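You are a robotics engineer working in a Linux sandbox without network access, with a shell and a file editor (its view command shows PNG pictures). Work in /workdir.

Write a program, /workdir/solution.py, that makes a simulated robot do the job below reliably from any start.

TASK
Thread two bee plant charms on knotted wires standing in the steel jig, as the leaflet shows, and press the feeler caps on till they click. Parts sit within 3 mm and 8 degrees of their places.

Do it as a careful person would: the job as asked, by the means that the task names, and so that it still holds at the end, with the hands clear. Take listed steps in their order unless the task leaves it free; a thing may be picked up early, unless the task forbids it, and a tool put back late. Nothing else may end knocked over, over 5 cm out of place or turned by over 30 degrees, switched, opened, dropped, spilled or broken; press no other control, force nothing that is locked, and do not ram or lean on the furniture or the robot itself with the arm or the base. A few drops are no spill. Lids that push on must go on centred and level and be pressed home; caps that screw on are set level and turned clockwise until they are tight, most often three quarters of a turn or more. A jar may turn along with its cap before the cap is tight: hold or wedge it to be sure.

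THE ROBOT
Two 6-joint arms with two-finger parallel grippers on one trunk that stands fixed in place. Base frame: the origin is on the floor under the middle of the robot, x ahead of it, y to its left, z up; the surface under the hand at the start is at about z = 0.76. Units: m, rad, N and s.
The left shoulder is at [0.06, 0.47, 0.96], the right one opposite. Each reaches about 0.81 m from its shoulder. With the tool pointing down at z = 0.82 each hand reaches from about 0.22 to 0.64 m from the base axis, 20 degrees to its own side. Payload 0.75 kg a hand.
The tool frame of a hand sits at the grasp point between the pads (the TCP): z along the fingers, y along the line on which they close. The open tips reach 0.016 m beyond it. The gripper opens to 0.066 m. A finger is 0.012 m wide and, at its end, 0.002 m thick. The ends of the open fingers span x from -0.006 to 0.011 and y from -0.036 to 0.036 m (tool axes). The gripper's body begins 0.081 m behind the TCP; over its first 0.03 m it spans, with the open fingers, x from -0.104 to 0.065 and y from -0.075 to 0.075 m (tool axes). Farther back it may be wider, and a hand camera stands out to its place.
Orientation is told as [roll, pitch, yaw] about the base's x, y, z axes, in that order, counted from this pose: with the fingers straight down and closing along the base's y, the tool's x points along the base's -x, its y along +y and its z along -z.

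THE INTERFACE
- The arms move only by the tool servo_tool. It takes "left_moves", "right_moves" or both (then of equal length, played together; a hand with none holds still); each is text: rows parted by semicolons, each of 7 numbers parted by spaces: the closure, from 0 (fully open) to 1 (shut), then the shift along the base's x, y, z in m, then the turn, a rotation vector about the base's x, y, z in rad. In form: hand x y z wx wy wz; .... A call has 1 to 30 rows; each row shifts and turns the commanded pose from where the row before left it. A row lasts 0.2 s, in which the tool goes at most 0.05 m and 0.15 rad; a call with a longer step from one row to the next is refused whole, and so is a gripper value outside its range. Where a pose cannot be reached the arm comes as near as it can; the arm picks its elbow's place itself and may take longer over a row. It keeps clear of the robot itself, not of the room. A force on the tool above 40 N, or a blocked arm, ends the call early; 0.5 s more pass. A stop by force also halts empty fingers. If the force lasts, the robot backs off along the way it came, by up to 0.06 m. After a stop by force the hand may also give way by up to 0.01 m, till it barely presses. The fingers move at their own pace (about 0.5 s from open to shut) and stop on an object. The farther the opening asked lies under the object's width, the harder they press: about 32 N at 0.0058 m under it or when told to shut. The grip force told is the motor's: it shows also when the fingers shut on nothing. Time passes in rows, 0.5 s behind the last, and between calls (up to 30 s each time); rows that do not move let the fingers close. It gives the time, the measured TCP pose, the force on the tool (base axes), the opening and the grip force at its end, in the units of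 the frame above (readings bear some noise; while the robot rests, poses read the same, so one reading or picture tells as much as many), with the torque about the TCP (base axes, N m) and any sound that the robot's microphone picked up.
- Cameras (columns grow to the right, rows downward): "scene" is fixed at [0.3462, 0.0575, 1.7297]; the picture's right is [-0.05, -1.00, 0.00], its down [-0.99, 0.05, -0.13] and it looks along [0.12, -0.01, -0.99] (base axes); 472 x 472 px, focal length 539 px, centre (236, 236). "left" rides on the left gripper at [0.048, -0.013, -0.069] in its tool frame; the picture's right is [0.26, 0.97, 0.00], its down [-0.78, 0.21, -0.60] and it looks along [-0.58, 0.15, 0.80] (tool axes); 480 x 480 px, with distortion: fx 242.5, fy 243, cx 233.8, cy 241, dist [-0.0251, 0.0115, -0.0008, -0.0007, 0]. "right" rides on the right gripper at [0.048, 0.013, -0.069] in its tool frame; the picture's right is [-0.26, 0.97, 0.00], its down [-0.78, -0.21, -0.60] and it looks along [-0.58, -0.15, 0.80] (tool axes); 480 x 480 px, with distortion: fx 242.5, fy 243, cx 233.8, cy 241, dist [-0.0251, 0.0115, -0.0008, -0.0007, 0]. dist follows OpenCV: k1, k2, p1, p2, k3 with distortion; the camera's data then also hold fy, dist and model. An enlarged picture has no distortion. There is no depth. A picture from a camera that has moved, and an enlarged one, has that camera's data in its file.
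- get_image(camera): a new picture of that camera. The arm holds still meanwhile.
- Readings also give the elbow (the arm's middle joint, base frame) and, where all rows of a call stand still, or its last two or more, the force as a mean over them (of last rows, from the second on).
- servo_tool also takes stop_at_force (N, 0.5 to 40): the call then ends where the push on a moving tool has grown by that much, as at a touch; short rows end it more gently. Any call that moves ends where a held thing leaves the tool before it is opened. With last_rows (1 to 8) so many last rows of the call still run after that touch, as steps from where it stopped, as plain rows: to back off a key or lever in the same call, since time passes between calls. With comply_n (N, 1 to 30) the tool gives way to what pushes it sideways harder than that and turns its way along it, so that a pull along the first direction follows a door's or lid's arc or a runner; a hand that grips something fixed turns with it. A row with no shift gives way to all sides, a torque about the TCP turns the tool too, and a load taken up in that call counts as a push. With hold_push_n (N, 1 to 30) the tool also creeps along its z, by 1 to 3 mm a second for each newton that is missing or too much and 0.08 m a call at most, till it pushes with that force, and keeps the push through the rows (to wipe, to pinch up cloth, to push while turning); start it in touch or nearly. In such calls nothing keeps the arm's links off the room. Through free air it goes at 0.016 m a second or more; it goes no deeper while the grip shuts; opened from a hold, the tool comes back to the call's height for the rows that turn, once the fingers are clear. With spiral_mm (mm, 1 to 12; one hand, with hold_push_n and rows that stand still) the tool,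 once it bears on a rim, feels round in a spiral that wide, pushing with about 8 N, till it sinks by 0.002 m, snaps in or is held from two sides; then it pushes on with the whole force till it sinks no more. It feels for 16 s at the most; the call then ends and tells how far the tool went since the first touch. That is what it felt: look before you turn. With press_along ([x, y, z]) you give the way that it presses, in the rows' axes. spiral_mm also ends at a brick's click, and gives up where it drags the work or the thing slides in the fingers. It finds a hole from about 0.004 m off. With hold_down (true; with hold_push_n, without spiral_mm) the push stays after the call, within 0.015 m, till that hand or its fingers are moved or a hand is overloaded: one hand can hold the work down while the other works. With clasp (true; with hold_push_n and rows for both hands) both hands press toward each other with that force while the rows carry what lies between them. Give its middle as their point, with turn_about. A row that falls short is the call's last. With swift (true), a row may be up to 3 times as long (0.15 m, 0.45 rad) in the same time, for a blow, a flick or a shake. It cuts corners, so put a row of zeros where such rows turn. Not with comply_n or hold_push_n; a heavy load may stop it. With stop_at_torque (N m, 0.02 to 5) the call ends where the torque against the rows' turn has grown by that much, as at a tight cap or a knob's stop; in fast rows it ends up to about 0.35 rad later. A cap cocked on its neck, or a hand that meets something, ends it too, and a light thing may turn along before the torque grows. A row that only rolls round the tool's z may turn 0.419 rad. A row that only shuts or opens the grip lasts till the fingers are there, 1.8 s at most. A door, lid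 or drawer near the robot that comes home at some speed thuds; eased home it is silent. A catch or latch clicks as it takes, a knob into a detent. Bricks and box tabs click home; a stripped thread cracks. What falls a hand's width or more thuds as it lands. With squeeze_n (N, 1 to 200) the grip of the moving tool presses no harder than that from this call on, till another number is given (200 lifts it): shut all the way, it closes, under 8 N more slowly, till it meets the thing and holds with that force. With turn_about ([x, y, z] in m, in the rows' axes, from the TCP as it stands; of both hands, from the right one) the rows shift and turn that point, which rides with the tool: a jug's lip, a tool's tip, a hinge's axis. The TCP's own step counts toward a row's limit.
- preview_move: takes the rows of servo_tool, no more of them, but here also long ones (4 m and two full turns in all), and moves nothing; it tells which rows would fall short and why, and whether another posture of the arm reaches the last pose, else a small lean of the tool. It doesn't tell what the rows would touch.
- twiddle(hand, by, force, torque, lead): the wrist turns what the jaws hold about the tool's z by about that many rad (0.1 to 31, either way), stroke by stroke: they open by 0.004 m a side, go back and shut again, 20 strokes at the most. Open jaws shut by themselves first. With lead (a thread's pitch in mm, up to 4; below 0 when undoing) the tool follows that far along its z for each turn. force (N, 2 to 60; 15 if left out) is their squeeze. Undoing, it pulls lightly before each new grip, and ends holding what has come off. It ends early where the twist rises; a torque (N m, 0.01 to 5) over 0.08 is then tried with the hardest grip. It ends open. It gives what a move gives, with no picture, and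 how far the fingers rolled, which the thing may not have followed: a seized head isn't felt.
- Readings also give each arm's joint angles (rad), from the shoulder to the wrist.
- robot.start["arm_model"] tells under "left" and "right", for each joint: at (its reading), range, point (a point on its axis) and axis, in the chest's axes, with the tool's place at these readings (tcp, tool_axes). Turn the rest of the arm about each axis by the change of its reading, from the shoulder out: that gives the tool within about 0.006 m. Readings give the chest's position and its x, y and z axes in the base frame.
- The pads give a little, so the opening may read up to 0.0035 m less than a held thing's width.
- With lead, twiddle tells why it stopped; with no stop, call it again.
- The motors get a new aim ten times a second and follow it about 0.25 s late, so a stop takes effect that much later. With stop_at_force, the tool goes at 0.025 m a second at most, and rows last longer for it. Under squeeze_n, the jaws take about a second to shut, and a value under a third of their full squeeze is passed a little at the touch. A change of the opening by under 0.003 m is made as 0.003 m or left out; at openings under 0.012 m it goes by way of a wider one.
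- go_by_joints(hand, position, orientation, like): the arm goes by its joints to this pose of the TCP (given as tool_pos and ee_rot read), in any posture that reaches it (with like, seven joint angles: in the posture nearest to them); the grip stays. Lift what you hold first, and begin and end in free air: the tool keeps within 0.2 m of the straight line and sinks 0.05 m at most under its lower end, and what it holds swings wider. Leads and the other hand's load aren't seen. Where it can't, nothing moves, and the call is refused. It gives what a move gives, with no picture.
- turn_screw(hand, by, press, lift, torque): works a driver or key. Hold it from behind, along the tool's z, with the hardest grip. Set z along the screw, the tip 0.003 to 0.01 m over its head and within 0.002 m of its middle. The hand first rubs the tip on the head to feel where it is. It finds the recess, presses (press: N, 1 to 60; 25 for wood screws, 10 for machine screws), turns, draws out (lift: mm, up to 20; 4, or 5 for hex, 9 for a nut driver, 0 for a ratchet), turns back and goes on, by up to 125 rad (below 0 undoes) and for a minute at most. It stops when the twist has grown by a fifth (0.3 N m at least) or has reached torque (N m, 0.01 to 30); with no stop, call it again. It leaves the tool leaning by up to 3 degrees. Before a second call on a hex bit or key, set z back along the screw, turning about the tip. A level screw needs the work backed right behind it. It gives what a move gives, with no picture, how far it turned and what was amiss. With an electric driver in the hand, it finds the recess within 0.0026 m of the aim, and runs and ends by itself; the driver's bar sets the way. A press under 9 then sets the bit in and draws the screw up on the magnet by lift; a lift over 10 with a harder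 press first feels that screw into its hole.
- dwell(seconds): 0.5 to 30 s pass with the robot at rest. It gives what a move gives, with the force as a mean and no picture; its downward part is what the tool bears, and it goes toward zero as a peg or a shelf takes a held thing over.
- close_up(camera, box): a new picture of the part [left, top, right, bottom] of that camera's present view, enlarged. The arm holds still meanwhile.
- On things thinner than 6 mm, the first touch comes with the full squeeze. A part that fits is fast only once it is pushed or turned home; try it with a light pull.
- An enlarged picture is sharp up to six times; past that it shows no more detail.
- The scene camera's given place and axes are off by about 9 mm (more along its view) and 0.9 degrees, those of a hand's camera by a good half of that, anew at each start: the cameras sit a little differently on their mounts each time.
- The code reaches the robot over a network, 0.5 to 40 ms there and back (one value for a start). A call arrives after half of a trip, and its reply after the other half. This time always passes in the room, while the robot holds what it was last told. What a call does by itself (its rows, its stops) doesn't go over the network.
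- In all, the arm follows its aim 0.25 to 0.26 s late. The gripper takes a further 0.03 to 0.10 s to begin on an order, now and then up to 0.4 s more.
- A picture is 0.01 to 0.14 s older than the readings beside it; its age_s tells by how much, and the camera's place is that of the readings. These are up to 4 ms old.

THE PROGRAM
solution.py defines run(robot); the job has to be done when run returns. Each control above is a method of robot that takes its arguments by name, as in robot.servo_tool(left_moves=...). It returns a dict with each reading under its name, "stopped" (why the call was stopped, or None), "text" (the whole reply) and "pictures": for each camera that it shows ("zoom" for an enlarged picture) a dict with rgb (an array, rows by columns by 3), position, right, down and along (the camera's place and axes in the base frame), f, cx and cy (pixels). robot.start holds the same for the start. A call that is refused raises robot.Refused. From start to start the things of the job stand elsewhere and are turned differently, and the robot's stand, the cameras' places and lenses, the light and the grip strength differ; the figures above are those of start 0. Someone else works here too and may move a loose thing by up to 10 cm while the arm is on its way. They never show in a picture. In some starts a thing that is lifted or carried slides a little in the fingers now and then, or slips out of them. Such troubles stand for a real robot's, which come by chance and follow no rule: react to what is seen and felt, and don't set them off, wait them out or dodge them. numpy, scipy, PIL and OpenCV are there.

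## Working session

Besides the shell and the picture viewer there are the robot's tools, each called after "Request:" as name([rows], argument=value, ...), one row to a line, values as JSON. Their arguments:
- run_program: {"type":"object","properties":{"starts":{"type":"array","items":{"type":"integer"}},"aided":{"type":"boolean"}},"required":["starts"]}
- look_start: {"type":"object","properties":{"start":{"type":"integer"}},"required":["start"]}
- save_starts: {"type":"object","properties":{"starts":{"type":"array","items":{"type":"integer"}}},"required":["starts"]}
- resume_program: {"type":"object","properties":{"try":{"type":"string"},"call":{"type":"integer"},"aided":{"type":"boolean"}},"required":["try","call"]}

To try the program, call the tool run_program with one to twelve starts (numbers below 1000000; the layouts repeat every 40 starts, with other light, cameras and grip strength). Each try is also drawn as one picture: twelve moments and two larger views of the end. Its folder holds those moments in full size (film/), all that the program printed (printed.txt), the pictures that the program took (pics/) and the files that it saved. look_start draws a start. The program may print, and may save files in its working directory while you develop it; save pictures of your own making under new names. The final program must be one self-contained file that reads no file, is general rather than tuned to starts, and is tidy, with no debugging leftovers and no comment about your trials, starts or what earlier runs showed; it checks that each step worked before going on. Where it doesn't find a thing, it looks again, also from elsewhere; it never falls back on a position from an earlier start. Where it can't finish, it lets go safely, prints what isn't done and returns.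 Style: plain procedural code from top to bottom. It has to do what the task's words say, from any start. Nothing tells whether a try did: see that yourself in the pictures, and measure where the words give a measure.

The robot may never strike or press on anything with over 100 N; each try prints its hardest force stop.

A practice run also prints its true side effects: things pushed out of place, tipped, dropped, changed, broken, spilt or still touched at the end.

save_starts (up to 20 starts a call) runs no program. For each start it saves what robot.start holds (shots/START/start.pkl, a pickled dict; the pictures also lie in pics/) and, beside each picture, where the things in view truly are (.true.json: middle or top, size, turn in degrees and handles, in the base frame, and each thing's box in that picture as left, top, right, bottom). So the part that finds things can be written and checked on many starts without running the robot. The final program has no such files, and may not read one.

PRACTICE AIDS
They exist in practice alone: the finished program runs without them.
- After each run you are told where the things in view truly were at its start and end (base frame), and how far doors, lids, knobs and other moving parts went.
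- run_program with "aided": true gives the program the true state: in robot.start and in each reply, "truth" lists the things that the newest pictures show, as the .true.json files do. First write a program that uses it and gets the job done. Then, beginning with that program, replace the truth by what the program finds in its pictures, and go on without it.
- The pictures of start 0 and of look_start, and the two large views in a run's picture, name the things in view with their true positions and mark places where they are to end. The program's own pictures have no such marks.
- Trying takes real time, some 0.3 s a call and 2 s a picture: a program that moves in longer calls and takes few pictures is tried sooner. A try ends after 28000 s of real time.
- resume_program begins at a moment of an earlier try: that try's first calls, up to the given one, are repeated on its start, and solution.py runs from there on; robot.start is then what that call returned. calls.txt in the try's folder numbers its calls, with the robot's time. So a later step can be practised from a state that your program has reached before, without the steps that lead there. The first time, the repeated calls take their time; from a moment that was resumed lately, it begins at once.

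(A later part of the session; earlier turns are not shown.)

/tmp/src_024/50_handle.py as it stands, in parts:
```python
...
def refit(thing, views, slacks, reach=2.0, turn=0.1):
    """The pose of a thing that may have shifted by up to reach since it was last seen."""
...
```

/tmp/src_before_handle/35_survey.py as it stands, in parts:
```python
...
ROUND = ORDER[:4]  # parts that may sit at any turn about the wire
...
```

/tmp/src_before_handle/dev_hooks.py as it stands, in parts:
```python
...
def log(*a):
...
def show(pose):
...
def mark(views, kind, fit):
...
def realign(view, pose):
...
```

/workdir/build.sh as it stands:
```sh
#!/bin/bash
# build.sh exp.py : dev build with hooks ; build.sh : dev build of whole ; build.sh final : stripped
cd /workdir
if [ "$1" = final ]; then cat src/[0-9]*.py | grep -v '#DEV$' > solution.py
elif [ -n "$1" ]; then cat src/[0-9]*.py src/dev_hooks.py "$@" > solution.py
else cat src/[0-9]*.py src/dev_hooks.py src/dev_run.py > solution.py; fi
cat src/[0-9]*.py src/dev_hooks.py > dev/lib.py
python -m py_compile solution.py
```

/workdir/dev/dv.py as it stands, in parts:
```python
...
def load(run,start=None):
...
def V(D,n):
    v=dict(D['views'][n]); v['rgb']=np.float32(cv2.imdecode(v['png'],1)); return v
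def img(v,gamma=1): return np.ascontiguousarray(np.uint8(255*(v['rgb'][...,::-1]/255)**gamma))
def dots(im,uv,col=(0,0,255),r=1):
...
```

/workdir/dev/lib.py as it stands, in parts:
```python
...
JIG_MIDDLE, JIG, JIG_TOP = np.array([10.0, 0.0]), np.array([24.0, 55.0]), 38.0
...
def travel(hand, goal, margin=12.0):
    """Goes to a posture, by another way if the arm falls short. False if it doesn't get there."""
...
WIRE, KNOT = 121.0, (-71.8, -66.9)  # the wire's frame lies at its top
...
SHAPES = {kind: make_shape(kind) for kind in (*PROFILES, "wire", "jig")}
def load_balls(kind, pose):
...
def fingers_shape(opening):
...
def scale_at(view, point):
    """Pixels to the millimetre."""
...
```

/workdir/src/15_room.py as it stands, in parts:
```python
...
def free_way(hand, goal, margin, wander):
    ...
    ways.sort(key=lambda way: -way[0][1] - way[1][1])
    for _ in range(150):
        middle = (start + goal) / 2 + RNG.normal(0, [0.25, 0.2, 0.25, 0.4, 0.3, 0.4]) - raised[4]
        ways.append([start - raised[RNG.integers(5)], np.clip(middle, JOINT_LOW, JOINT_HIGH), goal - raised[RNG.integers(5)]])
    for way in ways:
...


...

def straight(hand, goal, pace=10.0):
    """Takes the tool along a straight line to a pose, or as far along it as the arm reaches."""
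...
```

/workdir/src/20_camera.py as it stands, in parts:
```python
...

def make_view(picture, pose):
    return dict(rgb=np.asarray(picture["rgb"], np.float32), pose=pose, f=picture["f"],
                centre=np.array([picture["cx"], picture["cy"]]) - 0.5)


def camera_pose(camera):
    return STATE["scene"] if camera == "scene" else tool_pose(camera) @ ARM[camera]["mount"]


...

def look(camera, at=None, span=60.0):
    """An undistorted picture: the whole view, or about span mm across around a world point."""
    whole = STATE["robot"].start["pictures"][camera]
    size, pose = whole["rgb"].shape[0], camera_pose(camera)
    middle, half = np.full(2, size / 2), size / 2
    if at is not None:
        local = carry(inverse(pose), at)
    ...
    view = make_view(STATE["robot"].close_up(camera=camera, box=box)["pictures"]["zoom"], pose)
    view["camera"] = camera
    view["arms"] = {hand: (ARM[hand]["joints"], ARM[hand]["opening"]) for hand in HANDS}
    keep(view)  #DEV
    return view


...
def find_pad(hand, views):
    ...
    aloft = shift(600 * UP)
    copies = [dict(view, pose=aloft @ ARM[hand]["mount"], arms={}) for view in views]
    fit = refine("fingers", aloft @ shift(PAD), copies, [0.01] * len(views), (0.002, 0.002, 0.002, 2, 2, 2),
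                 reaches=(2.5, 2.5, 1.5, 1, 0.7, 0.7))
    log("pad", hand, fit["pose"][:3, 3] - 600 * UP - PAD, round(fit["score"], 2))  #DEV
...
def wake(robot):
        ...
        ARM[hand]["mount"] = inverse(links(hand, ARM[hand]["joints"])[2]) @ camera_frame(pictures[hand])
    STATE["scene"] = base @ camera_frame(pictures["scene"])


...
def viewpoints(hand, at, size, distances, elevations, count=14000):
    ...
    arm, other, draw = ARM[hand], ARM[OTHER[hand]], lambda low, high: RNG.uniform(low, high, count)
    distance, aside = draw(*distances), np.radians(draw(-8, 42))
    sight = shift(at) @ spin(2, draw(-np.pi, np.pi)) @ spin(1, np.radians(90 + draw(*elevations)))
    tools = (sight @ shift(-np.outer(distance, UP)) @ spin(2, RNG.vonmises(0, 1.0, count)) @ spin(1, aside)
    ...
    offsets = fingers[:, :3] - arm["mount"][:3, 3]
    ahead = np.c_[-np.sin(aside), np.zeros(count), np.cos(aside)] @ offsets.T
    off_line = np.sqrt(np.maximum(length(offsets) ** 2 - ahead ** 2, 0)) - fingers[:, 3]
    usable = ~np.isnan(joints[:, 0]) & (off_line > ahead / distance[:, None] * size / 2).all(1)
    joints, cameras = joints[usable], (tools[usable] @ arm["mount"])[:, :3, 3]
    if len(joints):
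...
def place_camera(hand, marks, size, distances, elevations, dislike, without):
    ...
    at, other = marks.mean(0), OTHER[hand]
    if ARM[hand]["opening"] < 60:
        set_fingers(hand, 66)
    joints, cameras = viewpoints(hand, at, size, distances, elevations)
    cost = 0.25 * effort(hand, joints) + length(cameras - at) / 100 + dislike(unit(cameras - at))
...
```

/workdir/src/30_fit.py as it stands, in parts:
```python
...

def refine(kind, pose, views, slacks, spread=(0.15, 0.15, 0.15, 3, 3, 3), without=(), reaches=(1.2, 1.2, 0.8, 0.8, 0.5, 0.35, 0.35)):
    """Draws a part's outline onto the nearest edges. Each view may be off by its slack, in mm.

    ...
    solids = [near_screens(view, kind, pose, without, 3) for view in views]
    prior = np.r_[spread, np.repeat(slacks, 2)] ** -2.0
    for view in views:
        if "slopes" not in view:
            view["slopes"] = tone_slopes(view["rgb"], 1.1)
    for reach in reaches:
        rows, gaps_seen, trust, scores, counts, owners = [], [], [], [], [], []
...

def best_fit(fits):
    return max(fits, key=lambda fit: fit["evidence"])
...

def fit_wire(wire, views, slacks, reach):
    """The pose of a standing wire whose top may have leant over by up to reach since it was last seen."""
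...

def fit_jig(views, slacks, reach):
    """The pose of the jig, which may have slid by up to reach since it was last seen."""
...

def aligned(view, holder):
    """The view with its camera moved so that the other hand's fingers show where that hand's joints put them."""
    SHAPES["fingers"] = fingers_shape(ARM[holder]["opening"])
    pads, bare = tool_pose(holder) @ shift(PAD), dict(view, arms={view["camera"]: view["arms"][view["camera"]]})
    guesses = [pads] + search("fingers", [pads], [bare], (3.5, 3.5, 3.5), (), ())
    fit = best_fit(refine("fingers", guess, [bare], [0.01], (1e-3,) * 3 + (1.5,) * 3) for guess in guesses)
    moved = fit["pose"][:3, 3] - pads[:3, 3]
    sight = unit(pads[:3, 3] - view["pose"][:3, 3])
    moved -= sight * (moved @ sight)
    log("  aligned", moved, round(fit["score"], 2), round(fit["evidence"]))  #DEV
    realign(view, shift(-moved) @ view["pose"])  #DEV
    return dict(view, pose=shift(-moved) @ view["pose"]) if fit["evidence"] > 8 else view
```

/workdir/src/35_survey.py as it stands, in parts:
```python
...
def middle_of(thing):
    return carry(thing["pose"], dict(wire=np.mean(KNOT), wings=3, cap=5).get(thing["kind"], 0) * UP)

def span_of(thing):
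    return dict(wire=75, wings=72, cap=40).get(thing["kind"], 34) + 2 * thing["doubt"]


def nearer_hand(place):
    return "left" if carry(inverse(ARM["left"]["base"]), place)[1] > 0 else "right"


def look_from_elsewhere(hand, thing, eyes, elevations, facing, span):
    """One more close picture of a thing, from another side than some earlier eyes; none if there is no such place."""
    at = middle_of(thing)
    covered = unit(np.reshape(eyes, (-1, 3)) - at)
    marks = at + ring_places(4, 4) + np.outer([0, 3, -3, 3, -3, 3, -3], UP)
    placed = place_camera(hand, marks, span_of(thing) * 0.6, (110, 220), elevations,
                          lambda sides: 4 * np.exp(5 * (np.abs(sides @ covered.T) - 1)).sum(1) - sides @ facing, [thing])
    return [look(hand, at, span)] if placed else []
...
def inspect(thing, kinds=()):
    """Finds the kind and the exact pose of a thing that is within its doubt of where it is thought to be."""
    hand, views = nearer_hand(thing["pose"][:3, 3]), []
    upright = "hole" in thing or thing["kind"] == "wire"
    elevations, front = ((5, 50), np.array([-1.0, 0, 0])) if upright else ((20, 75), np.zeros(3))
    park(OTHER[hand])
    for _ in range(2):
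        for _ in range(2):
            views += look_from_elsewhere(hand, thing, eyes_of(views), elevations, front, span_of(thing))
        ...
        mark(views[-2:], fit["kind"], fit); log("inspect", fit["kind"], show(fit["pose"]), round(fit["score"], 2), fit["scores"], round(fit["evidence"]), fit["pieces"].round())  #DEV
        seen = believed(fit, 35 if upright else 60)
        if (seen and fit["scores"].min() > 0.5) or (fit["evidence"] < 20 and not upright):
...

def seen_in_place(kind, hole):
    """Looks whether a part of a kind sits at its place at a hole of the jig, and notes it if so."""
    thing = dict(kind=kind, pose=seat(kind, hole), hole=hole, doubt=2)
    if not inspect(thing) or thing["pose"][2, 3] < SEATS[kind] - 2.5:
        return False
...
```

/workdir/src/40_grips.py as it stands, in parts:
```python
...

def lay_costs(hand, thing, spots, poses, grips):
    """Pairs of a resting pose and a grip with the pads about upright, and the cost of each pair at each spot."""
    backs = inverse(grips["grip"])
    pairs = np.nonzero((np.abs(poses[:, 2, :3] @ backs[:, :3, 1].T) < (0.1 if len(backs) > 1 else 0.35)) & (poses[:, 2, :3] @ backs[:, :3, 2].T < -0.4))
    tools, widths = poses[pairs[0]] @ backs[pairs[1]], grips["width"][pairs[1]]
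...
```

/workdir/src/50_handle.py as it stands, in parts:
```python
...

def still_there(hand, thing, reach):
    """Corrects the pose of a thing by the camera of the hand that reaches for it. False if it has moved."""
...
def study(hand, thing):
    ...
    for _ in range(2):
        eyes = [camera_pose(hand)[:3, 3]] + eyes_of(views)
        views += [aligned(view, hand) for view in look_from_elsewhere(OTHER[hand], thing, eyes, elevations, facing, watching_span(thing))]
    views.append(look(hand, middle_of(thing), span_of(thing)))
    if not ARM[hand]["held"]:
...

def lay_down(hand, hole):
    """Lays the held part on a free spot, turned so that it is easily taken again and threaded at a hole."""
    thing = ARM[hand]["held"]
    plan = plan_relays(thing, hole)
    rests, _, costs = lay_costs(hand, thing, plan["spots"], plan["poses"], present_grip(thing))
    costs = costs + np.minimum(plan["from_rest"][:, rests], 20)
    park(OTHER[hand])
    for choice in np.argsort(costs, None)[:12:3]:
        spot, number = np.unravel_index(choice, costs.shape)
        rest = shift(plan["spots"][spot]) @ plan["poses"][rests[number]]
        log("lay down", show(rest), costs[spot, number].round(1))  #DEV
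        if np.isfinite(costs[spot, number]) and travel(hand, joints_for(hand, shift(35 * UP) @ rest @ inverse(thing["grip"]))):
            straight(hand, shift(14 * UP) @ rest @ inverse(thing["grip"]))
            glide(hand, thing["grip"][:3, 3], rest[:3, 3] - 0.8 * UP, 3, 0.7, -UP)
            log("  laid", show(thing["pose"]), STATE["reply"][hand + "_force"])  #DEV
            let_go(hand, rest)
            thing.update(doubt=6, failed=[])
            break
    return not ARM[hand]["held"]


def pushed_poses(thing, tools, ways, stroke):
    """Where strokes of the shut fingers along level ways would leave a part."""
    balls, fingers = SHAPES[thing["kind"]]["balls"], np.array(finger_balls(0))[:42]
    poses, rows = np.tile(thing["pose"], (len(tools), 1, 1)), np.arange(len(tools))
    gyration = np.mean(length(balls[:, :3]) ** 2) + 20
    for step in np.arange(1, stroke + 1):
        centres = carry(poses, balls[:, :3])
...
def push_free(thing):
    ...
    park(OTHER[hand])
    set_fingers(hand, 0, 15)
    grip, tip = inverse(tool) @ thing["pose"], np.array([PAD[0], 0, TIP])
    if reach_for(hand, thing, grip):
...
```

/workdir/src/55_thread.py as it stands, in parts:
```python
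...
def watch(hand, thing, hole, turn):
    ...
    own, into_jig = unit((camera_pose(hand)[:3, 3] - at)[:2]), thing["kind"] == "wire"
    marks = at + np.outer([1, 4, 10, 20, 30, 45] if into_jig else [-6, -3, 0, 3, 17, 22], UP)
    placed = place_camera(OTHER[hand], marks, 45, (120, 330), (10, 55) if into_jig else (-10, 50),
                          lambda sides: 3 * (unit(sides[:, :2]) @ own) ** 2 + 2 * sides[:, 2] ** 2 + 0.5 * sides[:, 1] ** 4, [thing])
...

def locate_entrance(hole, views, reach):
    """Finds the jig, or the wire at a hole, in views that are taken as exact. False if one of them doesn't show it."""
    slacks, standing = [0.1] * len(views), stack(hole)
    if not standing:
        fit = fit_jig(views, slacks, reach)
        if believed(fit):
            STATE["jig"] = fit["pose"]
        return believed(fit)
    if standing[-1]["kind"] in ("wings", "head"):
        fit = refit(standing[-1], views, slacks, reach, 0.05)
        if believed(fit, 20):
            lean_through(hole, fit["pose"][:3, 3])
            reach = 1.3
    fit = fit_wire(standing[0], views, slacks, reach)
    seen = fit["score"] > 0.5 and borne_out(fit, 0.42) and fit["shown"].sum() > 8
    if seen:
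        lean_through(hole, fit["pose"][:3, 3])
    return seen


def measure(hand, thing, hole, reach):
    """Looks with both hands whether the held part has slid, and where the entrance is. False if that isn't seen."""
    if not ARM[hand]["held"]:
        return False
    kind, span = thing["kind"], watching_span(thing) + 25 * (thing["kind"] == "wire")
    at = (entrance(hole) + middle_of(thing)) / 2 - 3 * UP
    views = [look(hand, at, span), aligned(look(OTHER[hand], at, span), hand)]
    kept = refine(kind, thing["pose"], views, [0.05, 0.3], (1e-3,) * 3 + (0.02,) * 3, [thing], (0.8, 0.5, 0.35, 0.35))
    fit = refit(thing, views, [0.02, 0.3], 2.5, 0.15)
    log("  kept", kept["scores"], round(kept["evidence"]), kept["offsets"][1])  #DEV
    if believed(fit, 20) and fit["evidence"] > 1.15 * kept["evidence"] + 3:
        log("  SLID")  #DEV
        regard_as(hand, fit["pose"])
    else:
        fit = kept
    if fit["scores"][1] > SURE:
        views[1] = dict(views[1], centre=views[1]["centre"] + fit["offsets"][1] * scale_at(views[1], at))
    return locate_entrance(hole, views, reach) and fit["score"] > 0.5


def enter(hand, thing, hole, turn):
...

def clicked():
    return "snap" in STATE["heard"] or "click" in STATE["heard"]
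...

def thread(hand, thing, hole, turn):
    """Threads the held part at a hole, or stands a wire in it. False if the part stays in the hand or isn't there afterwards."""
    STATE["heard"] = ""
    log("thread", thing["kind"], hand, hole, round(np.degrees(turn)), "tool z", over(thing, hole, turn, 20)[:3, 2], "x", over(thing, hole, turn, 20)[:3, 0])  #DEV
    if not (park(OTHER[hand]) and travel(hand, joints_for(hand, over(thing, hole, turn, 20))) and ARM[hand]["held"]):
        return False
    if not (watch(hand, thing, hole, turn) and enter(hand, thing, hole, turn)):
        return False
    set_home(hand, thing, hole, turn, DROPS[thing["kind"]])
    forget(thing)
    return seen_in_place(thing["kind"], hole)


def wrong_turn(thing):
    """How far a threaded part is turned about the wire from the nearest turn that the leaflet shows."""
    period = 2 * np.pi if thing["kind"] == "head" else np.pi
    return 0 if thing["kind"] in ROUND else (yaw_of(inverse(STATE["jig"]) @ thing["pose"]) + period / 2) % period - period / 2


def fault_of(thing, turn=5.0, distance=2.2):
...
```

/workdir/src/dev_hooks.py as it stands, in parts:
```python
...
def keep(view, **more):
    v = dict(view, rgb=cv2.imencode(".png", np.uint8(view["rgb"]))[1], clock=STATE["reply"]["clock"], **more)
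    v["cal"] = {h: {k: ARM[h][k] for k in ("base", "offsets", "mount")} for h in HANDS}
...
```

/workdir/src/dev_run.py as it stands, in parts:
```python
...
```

View /workdir/dev/m.png

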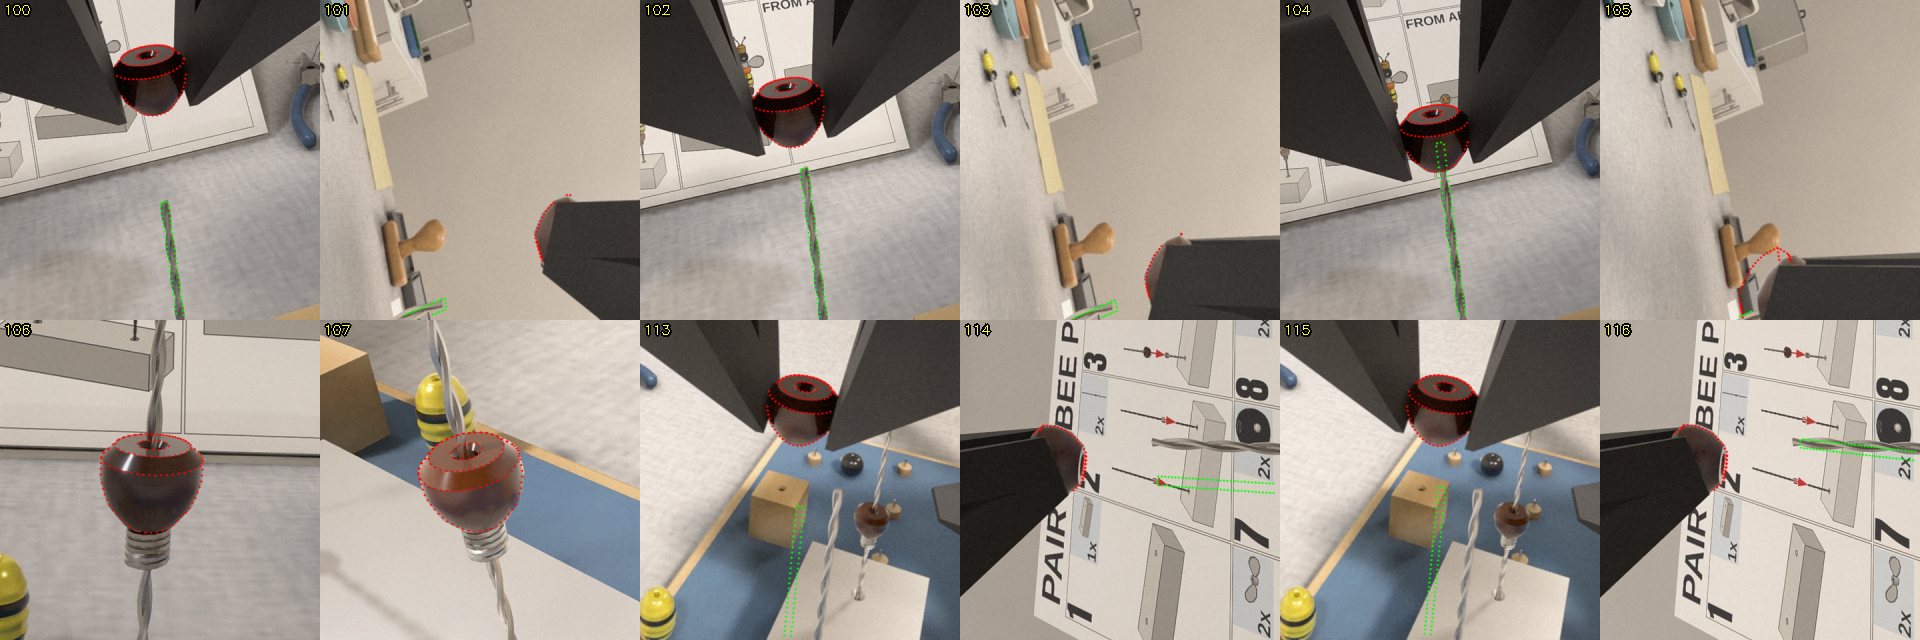

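```bash
cd /workdir; cp -r src dev/src_026; python - <<'E'
import re
def sub(f,a,b,n=1):
    s=open(f).read(); assert s.count(a)>=1,(f,a); assert n==0 or s.count(a)==n,(f,a,s.count(a)); open(f,'w').write(s.replace(a,b))
f='src/15_room.py'
sub(f,'''    for _ in range(150):
        middle = (start + goal) / 2 + RNG.normal(0, [0.25, 0.2, 0.25, 0.4, 0.3, 0.4]) - raised[4]
''','''    for _ in range(600):
        middle = start + RNG.uniform() * (goal - start) + RNG.normal(0, [0.25, 0.25, 0.3, 0.4, 0.3, 0.4]) - raised[4]
''')
sub(f,'''def straight(hand, goal''','''def shape_fingers(hand, opening, squeeze=200):
    """Opens or shuts the empty fingers, at the parking place if something is in their way where they are."""
    arm, things = ARM[hand], obstacles(hand, anywhere=0)
    if abs(opening - arm["opening"]) > 1:
        if min(clearance(hand, arm["joints"], between, things) for between in np.linspace(arm["opening"], opening, 9)) < 5:
            park(hand)
        set_fingers(hand, opening, squeeze)


def straight(hand, goal''')
f='src/20_camera.py'
sub(f,'''    distance, aside = draw(*distances), np.radians(draw(-8, 42))
''','''    distance, aside = draw(*distances), np.radians(draw(-4, 42))
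''')
sub(f,'''    ahead = np.c_[-np.sin(aside), np.zeros(count), np.cos(aside)] @ offsets.T
    off_line = np.sqrt(np.maximum(length(offsets) ** 2 - ahead ** 2, 0)) - fingers[:, 3]
    usable = ~np.isnan(joints[:, 0]) & (off_line > ahead / distance[:, None] * size / 2).all(1)
''','''    toward = np.c_[-np.sin(aside), np.zeros(count), np.cos(aside)]
    ahead, local = toward @ offsets.T, toward @ arm["mount"][:3, :3]
    off_line = np.sqrt(np.maximum(length(offsets) ** 2 - ahead ** 2, 0)) - fingers[:, 3]
    usable = ~np.isnan(joints[:, 0]) & (off_line > ahead / distance[:, None] * size / 2).all(1)
    usable &= np.arctan(np.abs(local[:, :2]).max(1) / local[:, 2]) + 0.65 * size / distance < 0.76
''')
sub(f,'''    if ARM[hand]["opening"] < 60:
        set_fingers(hand, 66)
''','''    shape_fingers(hand, 66)
''')
sub(f,'''def make_view(picture, pose):
    return dict(rgb=np.asarray(picture["rgb"], np.float32), pose=pose, f=picture["f"],
''','''def make_view(picture, pose):
    """A picture with its camera; slack is how many mm things may show aside from where the camera's pose puts them."""
    return dict(rgb=np.asarray(picture["rgb"], np.float32), pose=pose, f=picture["f"], slack=0.5,
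''')
sub(f,'''def look(camera, at=None, span=60.0):''','''def look(camera, at=None, span=60.0, slack=0.5):''')
sub(f,'''    view["camera"] = camera
    view["arms"] = {hand: (ARM[hand]["joints"], ARM[hand]["opening"]) for hand in HANDS}
''','''    view.update(camera=camera, slack=slack, slopes=tone_slopes(view["rgb"], 1.1),
                arms={hand: (ARM[hand]["joints"], ARM[hand]["opening"]) for hand in HANDS})
''')
sub(f,'''def make_view(picture, pose):
    """A picture with its camera; slack is how many mm things may show aside from where the camera's pose puts them."""
    return dict(rgb=np.asarray(picture["rgb"], np.float32), pose=pose, f=picture["f"], slack=0.5,
''','''def make_view(picture, pose):
    return dict(rgb=np.asarray(picture["rgb"], np.float32), pose=pose, f=picture["f"],
''')
sub(f,'''    """An undistorted picture: the whole view, or about span mm across around a world point."""
''','''    """An undistorted picture: the whole view, or about span mm across around a world point.

    Its slack is how many mm things may show aside from where the camera's pose puts them.
    """
''')
sub(f,'''dict(view, pose=aloft @ ARM[hand]["mount"], arms={})''','''dict(view, pose=aloft @ ARM[hand]["mount"], arms={}, slack=0.01)''')
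sub(f,'''copies, [0.01] * len(views), (0.002, 0.002, 0.002, 2, 2, 2),
                 reaches''','''copies, (0.002, 0.002, 0.002, 2, 2, 2), reaches''')
sub(f,'''def camera_pose(camera):
    return STATE["scene"] if camera == "scene" else tool_pose(camera) @ ARM[camera]["mount"]
''','''def camera_pose(hand):
    return tool_pose(hand) @ ARM[hand]["mount"]
''')
sub(f,'''    STATE["scene"] = base @ camera_frame(pictures["scene"])
''','')

f='src/30_fit.py'
sub(f,'def refine(kind, pose, views, slacks, spread','def refine(kind, pose, views, spread')
sub(f,"Each view may be off by its slack, in mm.","Each view may be off by its slack.")
sub(f,'''np.repeat(slacks, 2)] ** -2.0
    for view in views:
        if "slopes" not in view:
            view["slopes"] = tone_slopes(view["rgb"], 1.1)
''','''np.repeat([view["slack"] for view in views], 2)] ** -2.0
''')
sub(f,'views, slacks, ','views, ',0)
s=open(f).read()
a=s.index('def fit_wire('); b=s.index('def fit_jig(')
s=s[:a]+'''def wire_aside(wire, view, reach):
    """The level direction across a view, and how far along it a standing wire's foot and top show from where they were."""
    pose, places = wire["pose"], np.arange(-reach - 3, reach + 3.1, 0.2)
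    across = unit(np.cross(UP, view["pose"][:3, 3] - pose[:3, 3]))
    ends = np.stack(np.meshgrid(np.arange(-2.4, 2.5, 0.4), np.arange(-reach, reach + 0.1, 0.2)), -1).reshape(-1, 2)
    points, _, normals, _ = outline(view, SHAPES["wire"], pose, near_screens(view, "wire", pose, [wire], 3), 0.5)
    if len(points) == 0:
        return across, np.zeros(2)
    pixels = project(view, points[:, None] + places[:, None] * across)
    strength = edge_strength(sample(view["slopes"], pixels), normals[:, None], np.zeros(2)) * in_picture(view, pixels)
    down = -carry(inverse(pose), points)[:, 2] / (WIRE - 25)
    columns = np.round((ends @ [down, 1 - down] - places[0]) / 0.2).astype(int).clip(0, len(places) - 1)
    total = (strength / (strength + 0.012))[np.arange(len(points)), columns].sum(1) - ((ends / [1.5, reach / 2]) ** 2).sum(1)
    return across, ends[total.argmax()]


def fit_wire(wire, views, reach):
    """The pose of a standing wire whose top may have leant over by up to reach since it was last seen."""
    across, aside = (np.array(column) for column in zip(*[wire_aside(wire, view, reach) for view in views]))
    foot, top = np.linalg.solve(across.T @ across + 0.01 * np.eye(3), across.T @ aside).T
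    guess = nudged(wire["pose"], np.r_[np.cross(UP, top - foot) / (WIRE - 25), top])
    fit = best_fit(refine("wire", guess @ shift(rise * UP), views, (0.008, 0.008, 0.001, 1, 1, 0.7), [wire], (0.8, 0.6, 0.4, 0.3))
                   for rise in (0, -1.3, 1.3, -2.6, 2.6, 3.9))
    mark(views, "wire", fit); log("  wire", show(fit["pose"]), fit["scores"], fit["shown"], round(fit["evidence"]))  #DEV
    return fit


'''+s[b:]
a=s.index('def aligned(')
s=s[:a]+'''def aligned(view, holder):
    """The view with its camera moved so that the other hand's fingers show where that hand's joints put them."""
    SHAPES["fingers"] = fingers_shape(ARM[holder]["opening"])
    pads, bare = tool_pose(holder) @ shift(PAD), dict(view, slack=0.01, arms={view["camera"]: view["arms"][view["camera"]]})
    guesses = [pads] + search("fingers", [pads], [bare], (3.5, 3.5, 3.5), (), ())
    fit = best_fit(refine("fingers", guess, [bare], (1e-3,) * 3 + (1.5,) * 3) for guess in guesses)
    moved = fit["pose"][:3, 3] - pads[:3, 3]
    sight = unit(pads[:3, 3] - view["pose"][:3, 3])
    moved -= sight * (moved @ sight)
    log("  aligned", moved, round(fit["score"], 2), round(fit["evidence"]))  #DEV
    if fit["evidence"] < 8:
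        return dict(view, slack=1.2)
    realign(view, shift(-moved) @ view["pose"])  #DEV
    return dict(view, pose=shift(-moved) @ view["pose"], slack=0.25 if fit["score"] > 0.5 else 0.8)
'''
s=s.replace('''def best_fit(fits):''','''def shown_by_all(fit, shown):
    """Whether every view shows some mm of the outline clearly."""
    return (fit["scores"] > SURE).all() and (fit["shown"] > shown).all()


def best_fit(fits):''')
open(f,'w').write(s)
sub('src/dev_hooks.py','v = dict(view, rgb=','v = dict(view, slopes=None, rgb=')
sub('dev/dv.py',"; return v\n","; v['slopes']=tone_slopes(v['rgb'],1.1); v.setdefault('slack',0.5); return v\n")
E
grep -n "slacks\|\[0\.02\]\|\[0\.4, \|\[0\.5" src/*.py | cut -c1-170
```

```text
src/10_base.py:161:        weight = np.repeat([0.53 / 0.8, 0.53e-3 / 0.12], 3)
src/10_base.py:263:    return length(np.multiply(STATE["reply"][hand + "_force"], [0.4, 0.4, 1])) > by
src/10_base.py:283:    slacks = arm["aim"] + hang - before + np.vstack([scatter, -scatter])
src/10_base.py:288:        ahead = slacks + shifts @ per_shift
src/35_survey.py:84:            fit = dict(fit_wire(thing, views[-2:], [0.4, 0.4], 4), kind="wire")
src/35_survey.py:86:            fit = best_fit(dict(identify(kind, thing["pose"][:3, 3], views[-2:], [0.5, 0.5], reach, [thing], upright), kind=kind)
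src/35_survey.py:103:        fit = identify("head", thing["pose"][:3, 3], views, [0.5] * len(views), (2, 2, 2), [thing], upright)
src/50_handle.py:39:    fit = refit(thing, [look(hand, middle_of(thing), span_of(thing))], [0.02], reach, 0.03)
src/50_handle.py:139:            fits.append(refit(thing, views, [0.25] * (len(views) - 1) + [0.02], 3, 0.25, pose @ spin(0, flip)))
src/55_thread.py:34:    slacks, standing = [0.1] * len(views), stack(hole)
src/55_thread.py:36:        fit = fit_jig(views, slacks, reach)
src/55_thread.py:41:        fit = refit(standing[-1], views, slacks, reach, 0.05)
src/55_thread.py:45:    fit = fit_wire(standing[0], views, slacks, reach)
src/55_thread.py:166:        fit = refit(thing, [look(hand, middle_of(thing), span_of(thing))], [0.02], 1, 0.05)
```

```bash
cd /workdir; cat > dev/ed.py <<'E'
def sub(f,a,b,n=1):
    f='/workdir/src/'+f if '/' not in f else f
    s=open(f).read(); assert s.count(a)>=1,(f,a); assert n==0 or s.count(a)==n,(f,a,s.count(a)); open(f,'w').write(s.replace(a,b))
def between(f,a,b,new):
    f='/workdir/src/'+f if '/' not in f else f
    s=open(f).read(); i=s.index(a); j=len(s) if b is None else s.index(b,i); open(f,'w').write(s[:i]+new+s[j:])
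E
cd dev; python - <<'E'
from ed import *
f='35_survey.py'
sub(f,'fit_wire(thing, views[-2:], [0.4, 0.4], 4)','fit_wire(thing, views[-2:], 6)')
sub(f,'views[-2:], [0.5, 0.5], reach','views[-2:], reach')
sub(f,'views, [0.5] * len(views), (2, 2, 2)','views, (2, 2, 2)')
sub(f,'believed(fit, 35 if upright else 60)','believed(fit, 35 if upright else 45 if fit["kind"] in ("tail", "collar") else 60)')
sub(f,'dict(wire=np.mean(KNOT), wings=3, cap=5)','dict(wire=np.mean(KNOT), wings=3, cap=5, jig=JIG_TOP)')
sub(f,'dict(wire=75, wings=72, cap=40)','dict(wire=75, wings=72, cap=40, jig=130)')
sub(f,'''def nearer_hand(place):
    return "left" if carry(inverse(ARM["left"]["base"]), place)[1] > 0 else "right"
''','''def nearer_hand(place):
    return "left" if carry(inverse(ARM["left"]["base"]), place)[1] > 0 else "right"


def free_hand(place):
    """The hand that is to look at a place; the other one goes out of its way."""
    hand = nearer_hand(place)
    hand = OTHER[hand] if ARM[hand]["held"] else hand
    park(OTHER[hand])
    return hand
''')
sub(f,'''    hand, views = nearer_hand(thing["pose"][:3, 3]), []
''','''    hand, views = free_hand(thing["pose"][:3, 3]), []
''')
sub(f,'''np.zeros(3))
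    park(OTHER[hand])
    for _ in range(2):
''','''np.zeros(3))
    for _ in range(2):
''')
sub(f,'''def seen_in_place(kind, hole):''','''def find_jig():
    """Looks where the jig has got to, and how the wires lean in it."""
    jig, views = dict(kind="jig", pose=STATE["jig"], doubt=10), []
    for wire in parts("wire", True):
        wire["doubt"] = 12
    hand = free_hand(jig["pose"][:3, 3])
    for reach in (8, 20, 45):
        while len(views) < 2 and (more := look_from_elsewhere(hand, jig, eyes_of(views), (35, 75), -UP, 150 + reach)):
            views += more
        fit = fit_jig(views, reach) if views else None
        if fit and shown_by_all(fit, 60) and believed(fit, 100):
            STATE["jig"] = shift(-fit["pose"][2, 3] * UP) @ fit["pose"]
            break
        views = views[1:]
    for wire in parts("wire", True):
        lean_through(wire["hole"], seat("wire", wire["hole"])[:3, 3])
        wire["doubt"] = 3
    for wire in parts("wire", True):
        inspect(wire)
        lean_through(wire["hole"], wire["pose"][:3, 3])


def seen_in_place(kind, hole):''')
sub(f,'''    thing = dict(kind=kind, pose=seat(kind, hole), hole=hole, doubt=2)
''','''    thing = dict(kind=kind, pose=seat(kind, hole), hole=hole, doubt=3)
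''')
sub(f,'''        set_fingers(hand, 66)
''','''        shape_fingers(hand, 66)
''')
sub(f,'''(110, 220), elevations,''','''(110, 110 + max(span, 110)), elevations,''')

f='40_grips.py'
sub(f,'def lay_costs(hand, thing, spots, poses, grips):','def lay_costs(hand, thing, spots, poses, grips, tilt=0.1):')
sub(f,'< (0.1 if len(backs) > 1 else 0.35))','< tilt)')

f='50_handle.py'
sub(f,'[look(hand, middle_of(thing), span_of(thing))], [0.02], reach, 0.03)','[own_view(hand, thing)], reach, 0.03)')
sub(f,'''def still_there(''','''def own_view(hand, thing):
    """A picture of a thing at the fingers, from the camera that rides with them."""
    return look(hand, middle_of(thing), span_of(thing), 0.02)


def still_there(''')
sub(f,'''    park(OTHER[hand])
    set_fingers(hand, opening)
''','''    park(OTHER[hand])
    shape_fingers(hand, opening)
''')
sub(f,'''    set_fingers(hand, 0, 15)
''','''    shape_fingers(hand, 0, 15)
''')
sub(f,'''        eyes = [camera_pose(hand)[:3, 3]] + eyes_of(views)
''','''        eyes = [camera_pose(hand)[:3, 3], carry(tool_pose(hand), -100 * UP)] + eyes_of(views)
''')
sub(f,'views.append(look(hand, middle_of(thing), span_of(thing)))','views.append(own_view(hand, thing))')
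sub(f,'views, [0.25] * (len(views) - 1) + [0.02], 3','views, 3')
between(f,'def lay_down(','def pushed_poses(','''def lay_down(hand, hole):
    """Lays the held part on a free spot, turned so that it is easily taken again and threaded at a hole."""
    thing = ARM[hand]["held"]
    plan, turns = plan_relays(thing, hole), spin(2, TURNS[:None if thing["kind"] in ROUND else 1])
    as_held = pointing(np.zeros(3), np.arange(-90, 91, 15), 25) @ thing["grip"]
    as_held[:, :3, 3] = (1 - min(load_balls(thing["kind"], frame(as_held[0, :3, :3])) @ [0, 0, 1, -1])) * UP
    poses = np.vstack([(plan["poses"][:, None] @ turns).reshape(-1, 4, 4), as_held, shift(3 * UP) @ as_held])
    onward = np.repeat(np.minimum(plan["from_rest"], 20), len(turns), 1)
    onward = np.pad(onward, ((0, 0), (0, 2 * len(as_held))), constant_values=25)
    rests, _, costs = lay_costs(hand, thing, plan["spots"], poses, present_grip(thing), np.where(onward[0] < 25, 0.35, 1)[:, None])
    costs = costs + onward[:, rests] + 3 * np.abs((poses[rests] @ inverse(thing["grip"]))[:, 2, 1])
    park(OTHER[hand])
    for choice in np.argsort(costs, None)[:24:3]:
        spot, number = np.unravel_index(choice, costs.shape)
        rest = shift(plan["spots"][spot]) @ poses[rests[number]]
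        log("lay down", show(rest), costs[spot, number].round(1))  #DEV
        if np.isfinite(costs[spot, number]) and travel(hand, joints_for(hand, shift(35 * UP) @ rest @ inverse(thing["grip"]))):
            straight(hand, shift(14 * UP) @ rest @ inverse(thing["grip"]))
            glide(hand, thing["grip"][:3, 3], rest[:3, 3] - 0.8 * UP, 3, 0.7, -UP)
            log("  laid", show(thing["pose"]), STATE["reply"][hand + "_force"])  #DEV
            let_go(hand, rest)
            thing.update(doubt=6, failed=[])
            break
    return not ARM[hand]["held"]


''')

f='55_thread.py'
sub(f,'[-6, -3, 0, 3, 17, 22], UP)','[-12, -6, -3, 0, 3, 10, 17, 22], UP)')
sub(f,'marks, 45, (120, 330)','marks, 50, (120, 330)')
between(f,'def locate_entrance(','def clicked(','''def locate_entrance(hole, views, reach):
    """Finds the jig, or the wire at a hole, in views that are taken as exact. False if one of them doesn't show it."""
    views, standing = [dict(view, slack=0.1) for view in views], stack(hole)
    if not standing:
        fit = fit_jig(views, reach)
        if shown_by_all(fit, 20):
            STATE["jig"] = fit["pose"]
        return shown_by_all(fit, 20)
    seen = False
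    if standing[-1]["kind"] in ("wings", "head"):
        fit = refit(standing[-1], views, reach, 0.05)
        if shown_by_all(fit, 12):
            STATE["jig"] = shift((fit["pose"][2, 3] - standing[-1]["pose"][2, 3]) * UP) @ STATE["jig"]
            lean_through(hole, fit["pose"][:3, 3])
            seen, reach = True, 1.2
    fit = fit_wire(standing[0], views, reach)
    if shown_by_all(fit, 8):
        lean_through(hole, fit["pose"][:3, 3])
    return seen or shown_by_all(fit, 8)


def measure(hand, thing, hole, reach):
    """Looks with both hands whether the held part has slid, and where the entrance is. False if that isn't seen."""
    if not ARM[hand]["held"]:
        return False
    kind, span = thing["kind"], watching_span(thing) + 25 * (thing["kind"] == "wire")
    at = (entrance(hole) + middle_of(thing)) / 2 - 6 * UP
    views = [look(hand, at, span, 0.02), aligned(look(OTHER[hand], at, span), hand)]
    kept = refine(kind, thing["pose"], views, (1e-3,) * 3 + (0.02,) * 3, [thing], (0.8, 0.5, 0.35, 0.35))
    fit = refit(thing, views, 2.5, 0.15)
    log("  kept", kept["scores"], round(kept["evidence"]), kept["offsets"][1])  #DEV
    if believed(fit, 20) and fit["evidence"] > 1.15 * kept["evidence"] + 3:
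        log("  SLID")  #DEV
        regard_as(hand, fit["pose"])
    else:
        fit = kept
    if fit["scores"][1] > SURE:
        views[1] = dict(views[1], centre=views[1]["centre"] + fit["offsets"][1] * scale_at(views[1], at))
    return locate_entrance(hole, views, reach) and fit["score"] > 0.5


def enter(hand, thing, hole, turn):
    """Brings the held part's mouth down through the entrance, anew each time that it comes to bear on something."""
    mouth = mouth_of(thing["kind"])
    for attempt in range(4):
        if not measure(hand, thing, hole, 6):
            break
        straight(hand, over(thing, hole, turn, 14))
        glide(hand, carry(thing["grip"], mouth), entrance(hole) + 6 * UP, 3, 1.5, -UP)
        if measure(hand, thing, hole, 3):
            aside = spin(2, RNG.uniform(0, 7))[:3, 0] * 0.5 * (attempt > 1)
            glide(hand, carry(thing["grip"], mouth), entrance(hole) + aside - 5 * UP, 2.5, 1.2, -UP)
            seen = measure(hand, thing, hole, 4)
            place = carry(thing["pose"], mouth) - entrance(hole)
            log("  in", seen, place, STATE["reply"][hand + "_force"])  #DEV
            if clicked() or (seen and place[2] < -2.8 and length(place[:2]) < 1.8):
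                return True
        height = (carry(thing["pose"], mouth) - entrance(hole))[2]
        move_off(hand, (18 - height) * UP, max(6 - height, 3))
    return False


''')
between(f,'def thread(hand','def wrong_turn(','''def thread(hand, thing, hole, turn):
    """Threads the held part at a hole, or stands a wire in it. False if the part stays in the hand or isn't there afterwards."""
    STATE["heard"] = ""
    log("thread", thing["kind"], hand, hole, round(np.degrees(turn)), "tool z", over(thing, hole, turn, 20)[:3, 2], "x", over(thing, hole, turn, 20)[:3, 0])  #DEV
    if not (park(OTHER[hand]) and travel(hand, joints_for(hand, over(thing, hole, turn, 20))) and ARM[hand]["held"]):
        return False
    entered = any(watch(hand, thing, hole, turn) and enter(hand, thing, hole, turn) for _ in range(2) if ARM[hand]["held"])
    if entered:
        set_home(hand, thing, hole, turn, DROPS[thing["kind"]])
        forget(thing)
    STATE["jig"] = shift(-STATE["jig"][2, 3] * UP) @ STATE["jig"]
    lean_through(hole, entrance(hole))
    if entered and seen_in_place(thing["kind"], hole):
        return True
    find_jig()
    return entered and seen_in_place(thing["kind"], hole)


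''')
sub(f,'[look(hand, middle_of(thing), span_of(thing))], [0.02], 1, 0.05)','[own_view(hand, thing)], 1, 0.05)')
E
cd ..; ./build.sh; python dev/lint.py; cd dev; cat > t2.py <<'E'
from dv import *
import sys
D=load(26,10)
def setup(n):
    v=D['views'][n]
    for h in HANDS: ARM[h].update(v['cal'][h]); ARM[h].update(joints=v['arms'][h][0],opening=v['arms'][h][1],held=None,sweep=[])
STATE['jig']=shift([10,0,0]); STATE['things']=[]
for ns in ((49,50),(51,52),(53,54),(55,56)):
    setup(ns[-1]); vs=[V(D,n) for n in ns]
    for v in vs: v.pop('n')
    w=dict(kind='wire',pose=seat('wire',0),doubt=0); t=time.time()
    f=fit_wire(w,vs,6); print(ns,show(f['pose']),f['scores'],f['shown'],round(f['evidence']),time.time()-t)
for ns in ((82,83),(89,90),(113,114),(150,151),(152,153),(154,155)):
    setup(ns[-1]); vs=[dict(V(D,n),slack=0.1) for n in ns]
    for v in vs: v.pop('n')
    w=dict(kind='wire',pose=seat('wire',0),doubt=0); t=time.time()
    for r in (6,10):
        f=fit_wire(w,vs,r); print(ns,show(f['pose']),f['scores'],f['shown'],round(f['evidence']),time.time()-t)
E
python t2.py
```

```text
unused ['make_grips', 'make_shape']
(49, 50) [ 16.64  37.67 134.13] yaw -0.0 tilt 2.6 [0.78 0.75] [242.   81.6] 155 0.16999483108520508
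(51, 52) [ 13.47  38.93 133.98] yaw -0.0 tilt 1.7 [0.79 0.79] [137.6 205.6] 170 0.16590476036071777
(53, 54) [ 10.6   39.26 134.18] yaw -0.0 tilt 1.5 [0.79 0.72] [210.4 125.2] 156 0.16152095794677734
(55, 56) [  9.13  41.28 135.08] yaw -0.0 tilt 2.2 [0.74 0.81] [ 86.8 107.6] 95 0.1135554313659668
(82, 83) [  5.35  30.64 137.92] yaw -0.0 tilt 1.8 [0.66 0.8 ] [47.2 43.2] 40 0.08431077003479004
(82, 83) [  5.35  30.64 137.92] yaw -0.0 tilt 1.8 [0.66 0.8 ] [47.2 43.2] 40 0.17169618606567383
(89, 90) [  5.09  30.87 136.43] yaw -0.0 tilt 3.2 [0.64 0.61] [45.6 42.8] 30 0.08607101440429688
(89, 90) [  5.09  30.87 136.43] yaw -0.0 tilt 3.2 [0.64 0.61] [45.6 42.8] 30 0.17356204986572266
(113, 114) [  5.4   30.61 136.34] yaw -0.0 tilt 2.7 [0.51 0.73] [48.8 48.8] 33 0.0886526107788086
(113, 114) [  5.4   30.61 136.34] yaw -0.0 tilt 2.7 [0.51 0.73] [48.8 48.8] 33 0.17903804779052734
(150, 151) [  5.93  30.88 136.67] yaw -0.0 tilt 1.2 [0.72 0.75] [60. 36.] 43 0.08892202377319336
(150, 151) [  5.93  30.88 136.67] yaw -0.0 tilt 1.2 [0.72 0.75] [60. 36.] 43 0.1799147129058838
(152, 153) [  4.65  29.86 136.83] yaw -0.0 tilt 1.8 [0.7  0.62] [67.6 58.8] 47 0.09710526466369629
(152, 153) [  4.65  29.86 136.83] yaw -0.0 tilt 1.8 [0.7  0.62] [67.6 58.8] 47 0.19779062271118164
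(154, 155) [  5.24  30.55 136.59] yaw -0.0 tilt 1.4 [0.61 0.65] [70. 70.] 48 0.10295653343200684
(154, 155) [  5.24  30.55 136.59] yaw -0.0 tilt 1.4 [0.61 0.65] [70. 70.] 48 0.20962071418762207
```

```bash
cd /workdir/dev; cat > t2.py <<'E'
from dv import *
import sys
for st in (3,10):
  D=load(26,st)
  def setup(n):
    v=D['views'][n]
    for h in HANDS: ARM[h].update(v['cal'][h]); ARM[h].update(joints=v['arms'][h][0],opening=v['arms'][h][1],held=None,sweep=[])
  STATE['jig']=shift([10,0,0]); STATE['things']=[]
  for n,v in enumerate(D['views']):
    ms=[m[0] for m in v.get('marks',[])]
    if 'wire' in ms and len(set(ms))>1 and 'jig' not in ms:
        setup(n); vv=dict(V(D,n),slack=0.1); vv.pop('n')
        T=[m for m in v['marks'] if m[0]=='wire'][-1][1]; hole=int(T[1,3]<0)
        held=[m for m in v['marks'] if m[0]!='wire'][-1]
        STATE['things']=[dict(kind=held[0],pose=held[1])]
        P=seat('wire',hole); P[:2,3]+= [-5,-5.5] if st==10 else 0
        ac=unit(np.cross(UP,vv['pose'][:3,3]-P[:3,3])); out=[]
        for d in (0,14,-14):
            f=fit_wire(dict(kind='wire',pose=shift(d*ac)@P,doubt=0),[vv],6); out+=[f['scores'][0],f['shown'][0]]
        print(st,n,v['camera'],np.round(out,2))
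E
python t2.py | awk '{print}' | column -c 200 | head -70
```

```text
bash: column: command not found
```

```bash
cd /workdir/dev; python t2.py | tr -d '[]' | awk '{printf "%s %s %s %.2f/%d %.2f %.2f | ", $1,$2,substr($3,1,1),$4,$5,$6,$8; if (NR%4==0) print ""}'
```

```text
3 80 l 0.82/33 0.59 0.18 | 3 81 r 0.83/50 0.33 0.39 | 3 82 l 0.85/44 0.60 0.16 | 3 83 r 0.84/66 0.25 0.38 | 
3 84 l 0.84/42 0.64 0.11 | 3 85 r 0.86/65 0.35 0.38 | 3 93 r 0.86/34 0.09 0.12 | 3 94 l 0.74/48 0.00 0.28 | 
3 95 r 0.83/48 0.09 0.12 | 3 96 l 0.76/62 0.00 0.24 | 3 97 r 0.86/43 0.08 0.16 | 3 98 l 0.81/61 0.00 0.20 | 
3 106 r 0.84/34 0.08 0.12 | 3 107 l 0.76/58 0.22 0.23 | 3 108 r 0.84/45 0.07 0.20 | 3 109 l 0.75/76 0.17 0.18 | 
3 110 r 0.82/44 0.07 0.29 | 3 111 l 0.79/75 0.15 0.18 | 3 119 l 0.79/57 0.63 0.17 | 3 120 r 0.37/16 0.50 0.00 | 
3 121 l 0.77/85 0.57 0.30 | 3 122 r 0.00/0 0.53 0.00 | 3 123 l 0.76/105 0.44 0.31 | 3 124 r 0.00/0 0.79 0.00 | 
3 125 l 0.78/89 0.56 0.32 | 3 126 r 0.36/24 0.76 0.00 | 3 127 l 0.78/115 0.39 0.29 | 3 128 r 0.00/0 0.00 0.00 | 
3 129 l 0.79/96 0.53 0.32 | 3 130 r 0.00/0 0.69 0.00 | 3 131 l 0.80/120 0.41 0.28 | 3 132 r 0.00/0 0.00 0.00 | 
3 133 l 0.80/101 0.48 0.32 | 3 134 r 0.00/0 0.73 0.00 | 3 135 l 0.80/124 0.35 0.29 | 3 136 r 0.00/0 0.00 0.00 | 
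3 140 l 0.83/61 0.46 0.18 | 3 141 r 0.00/0 0.40 0.00 | 3 142 l 0.83/61 0.46 0.18 | 3 143 r 0.00/0 0.41 0.00 | 
10 82 l 0.78/43 0.21 0.42 | 10 83 r 0.83/40 0.22 0.26 | 10 84 l 0.76/44 0.20 0.42 | 10 85 r 0.85/39 0.23 0.27 | 
10 89 l 0.77/45 0.16 0.41 | 10 90 r 0.72/48 0.32 0.33 | 10 91 l 0.78/45 0.15 0.39 | 10 92 r 0.71/48 0.30 0.45 | 
10 100 r 0.87/36 0.11 0.13 | 10 101 l 0.54/20 0.00 0.16 | 10 102 r 0.86/47 0.13 0.10 | 10 103 l 0.54/18 0.00 0.13 | 
10 104 r 0.85/46 0.10 0.18 | 10 105 l 0.21/29 0.00 0.14 | 10 113 l 0.73/47 0.19 0.35 | 10 114 r 0.83/49 0.32 0.43 | 
10 115 l 0.73/47 0.18 0.34 | 10 116 r 0.83/49 0.32 0.44 | 10 120 l 0.77/40 0.37 0.33 | 10 121 r 0.76/42 0.22 0.32 | 
10 122 l 0.78/40 0.35 0.33 | 10 123 r 0.82/38 0.22 0.31 | 10 132 l 0.73/42 0.33 0.31 | 10 133 r 0.86/35 0.25 0.43 | 
10 134 l 0.73/42 0.28 0.31 | 10 135 r 0.86/34 0.00 0.42 | 10 139 l 0.75/40 0.43 0.34 | 10 140 r 0.77/44 0.27 0.29 | 
10 141 l 0.74/40 0.44 0.34 | 10 142 r 0.78/46 0.20 0.28 | 10 150 l 0.72/59 0.39 0.11 | 10 151 r 0.85/35 0.46 0.54 | 
10 152 l 0.82/54 0.28 0.39 | 10 153 r 0.84/60 0.45 0.50 | 10 154 l 0.75/56 0.28 0.35 | 10 155 r 0.82/69 0.51 0.48 | 
```

```bash
cd /workdir; ./build.sh
```

```text
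(no output)
```

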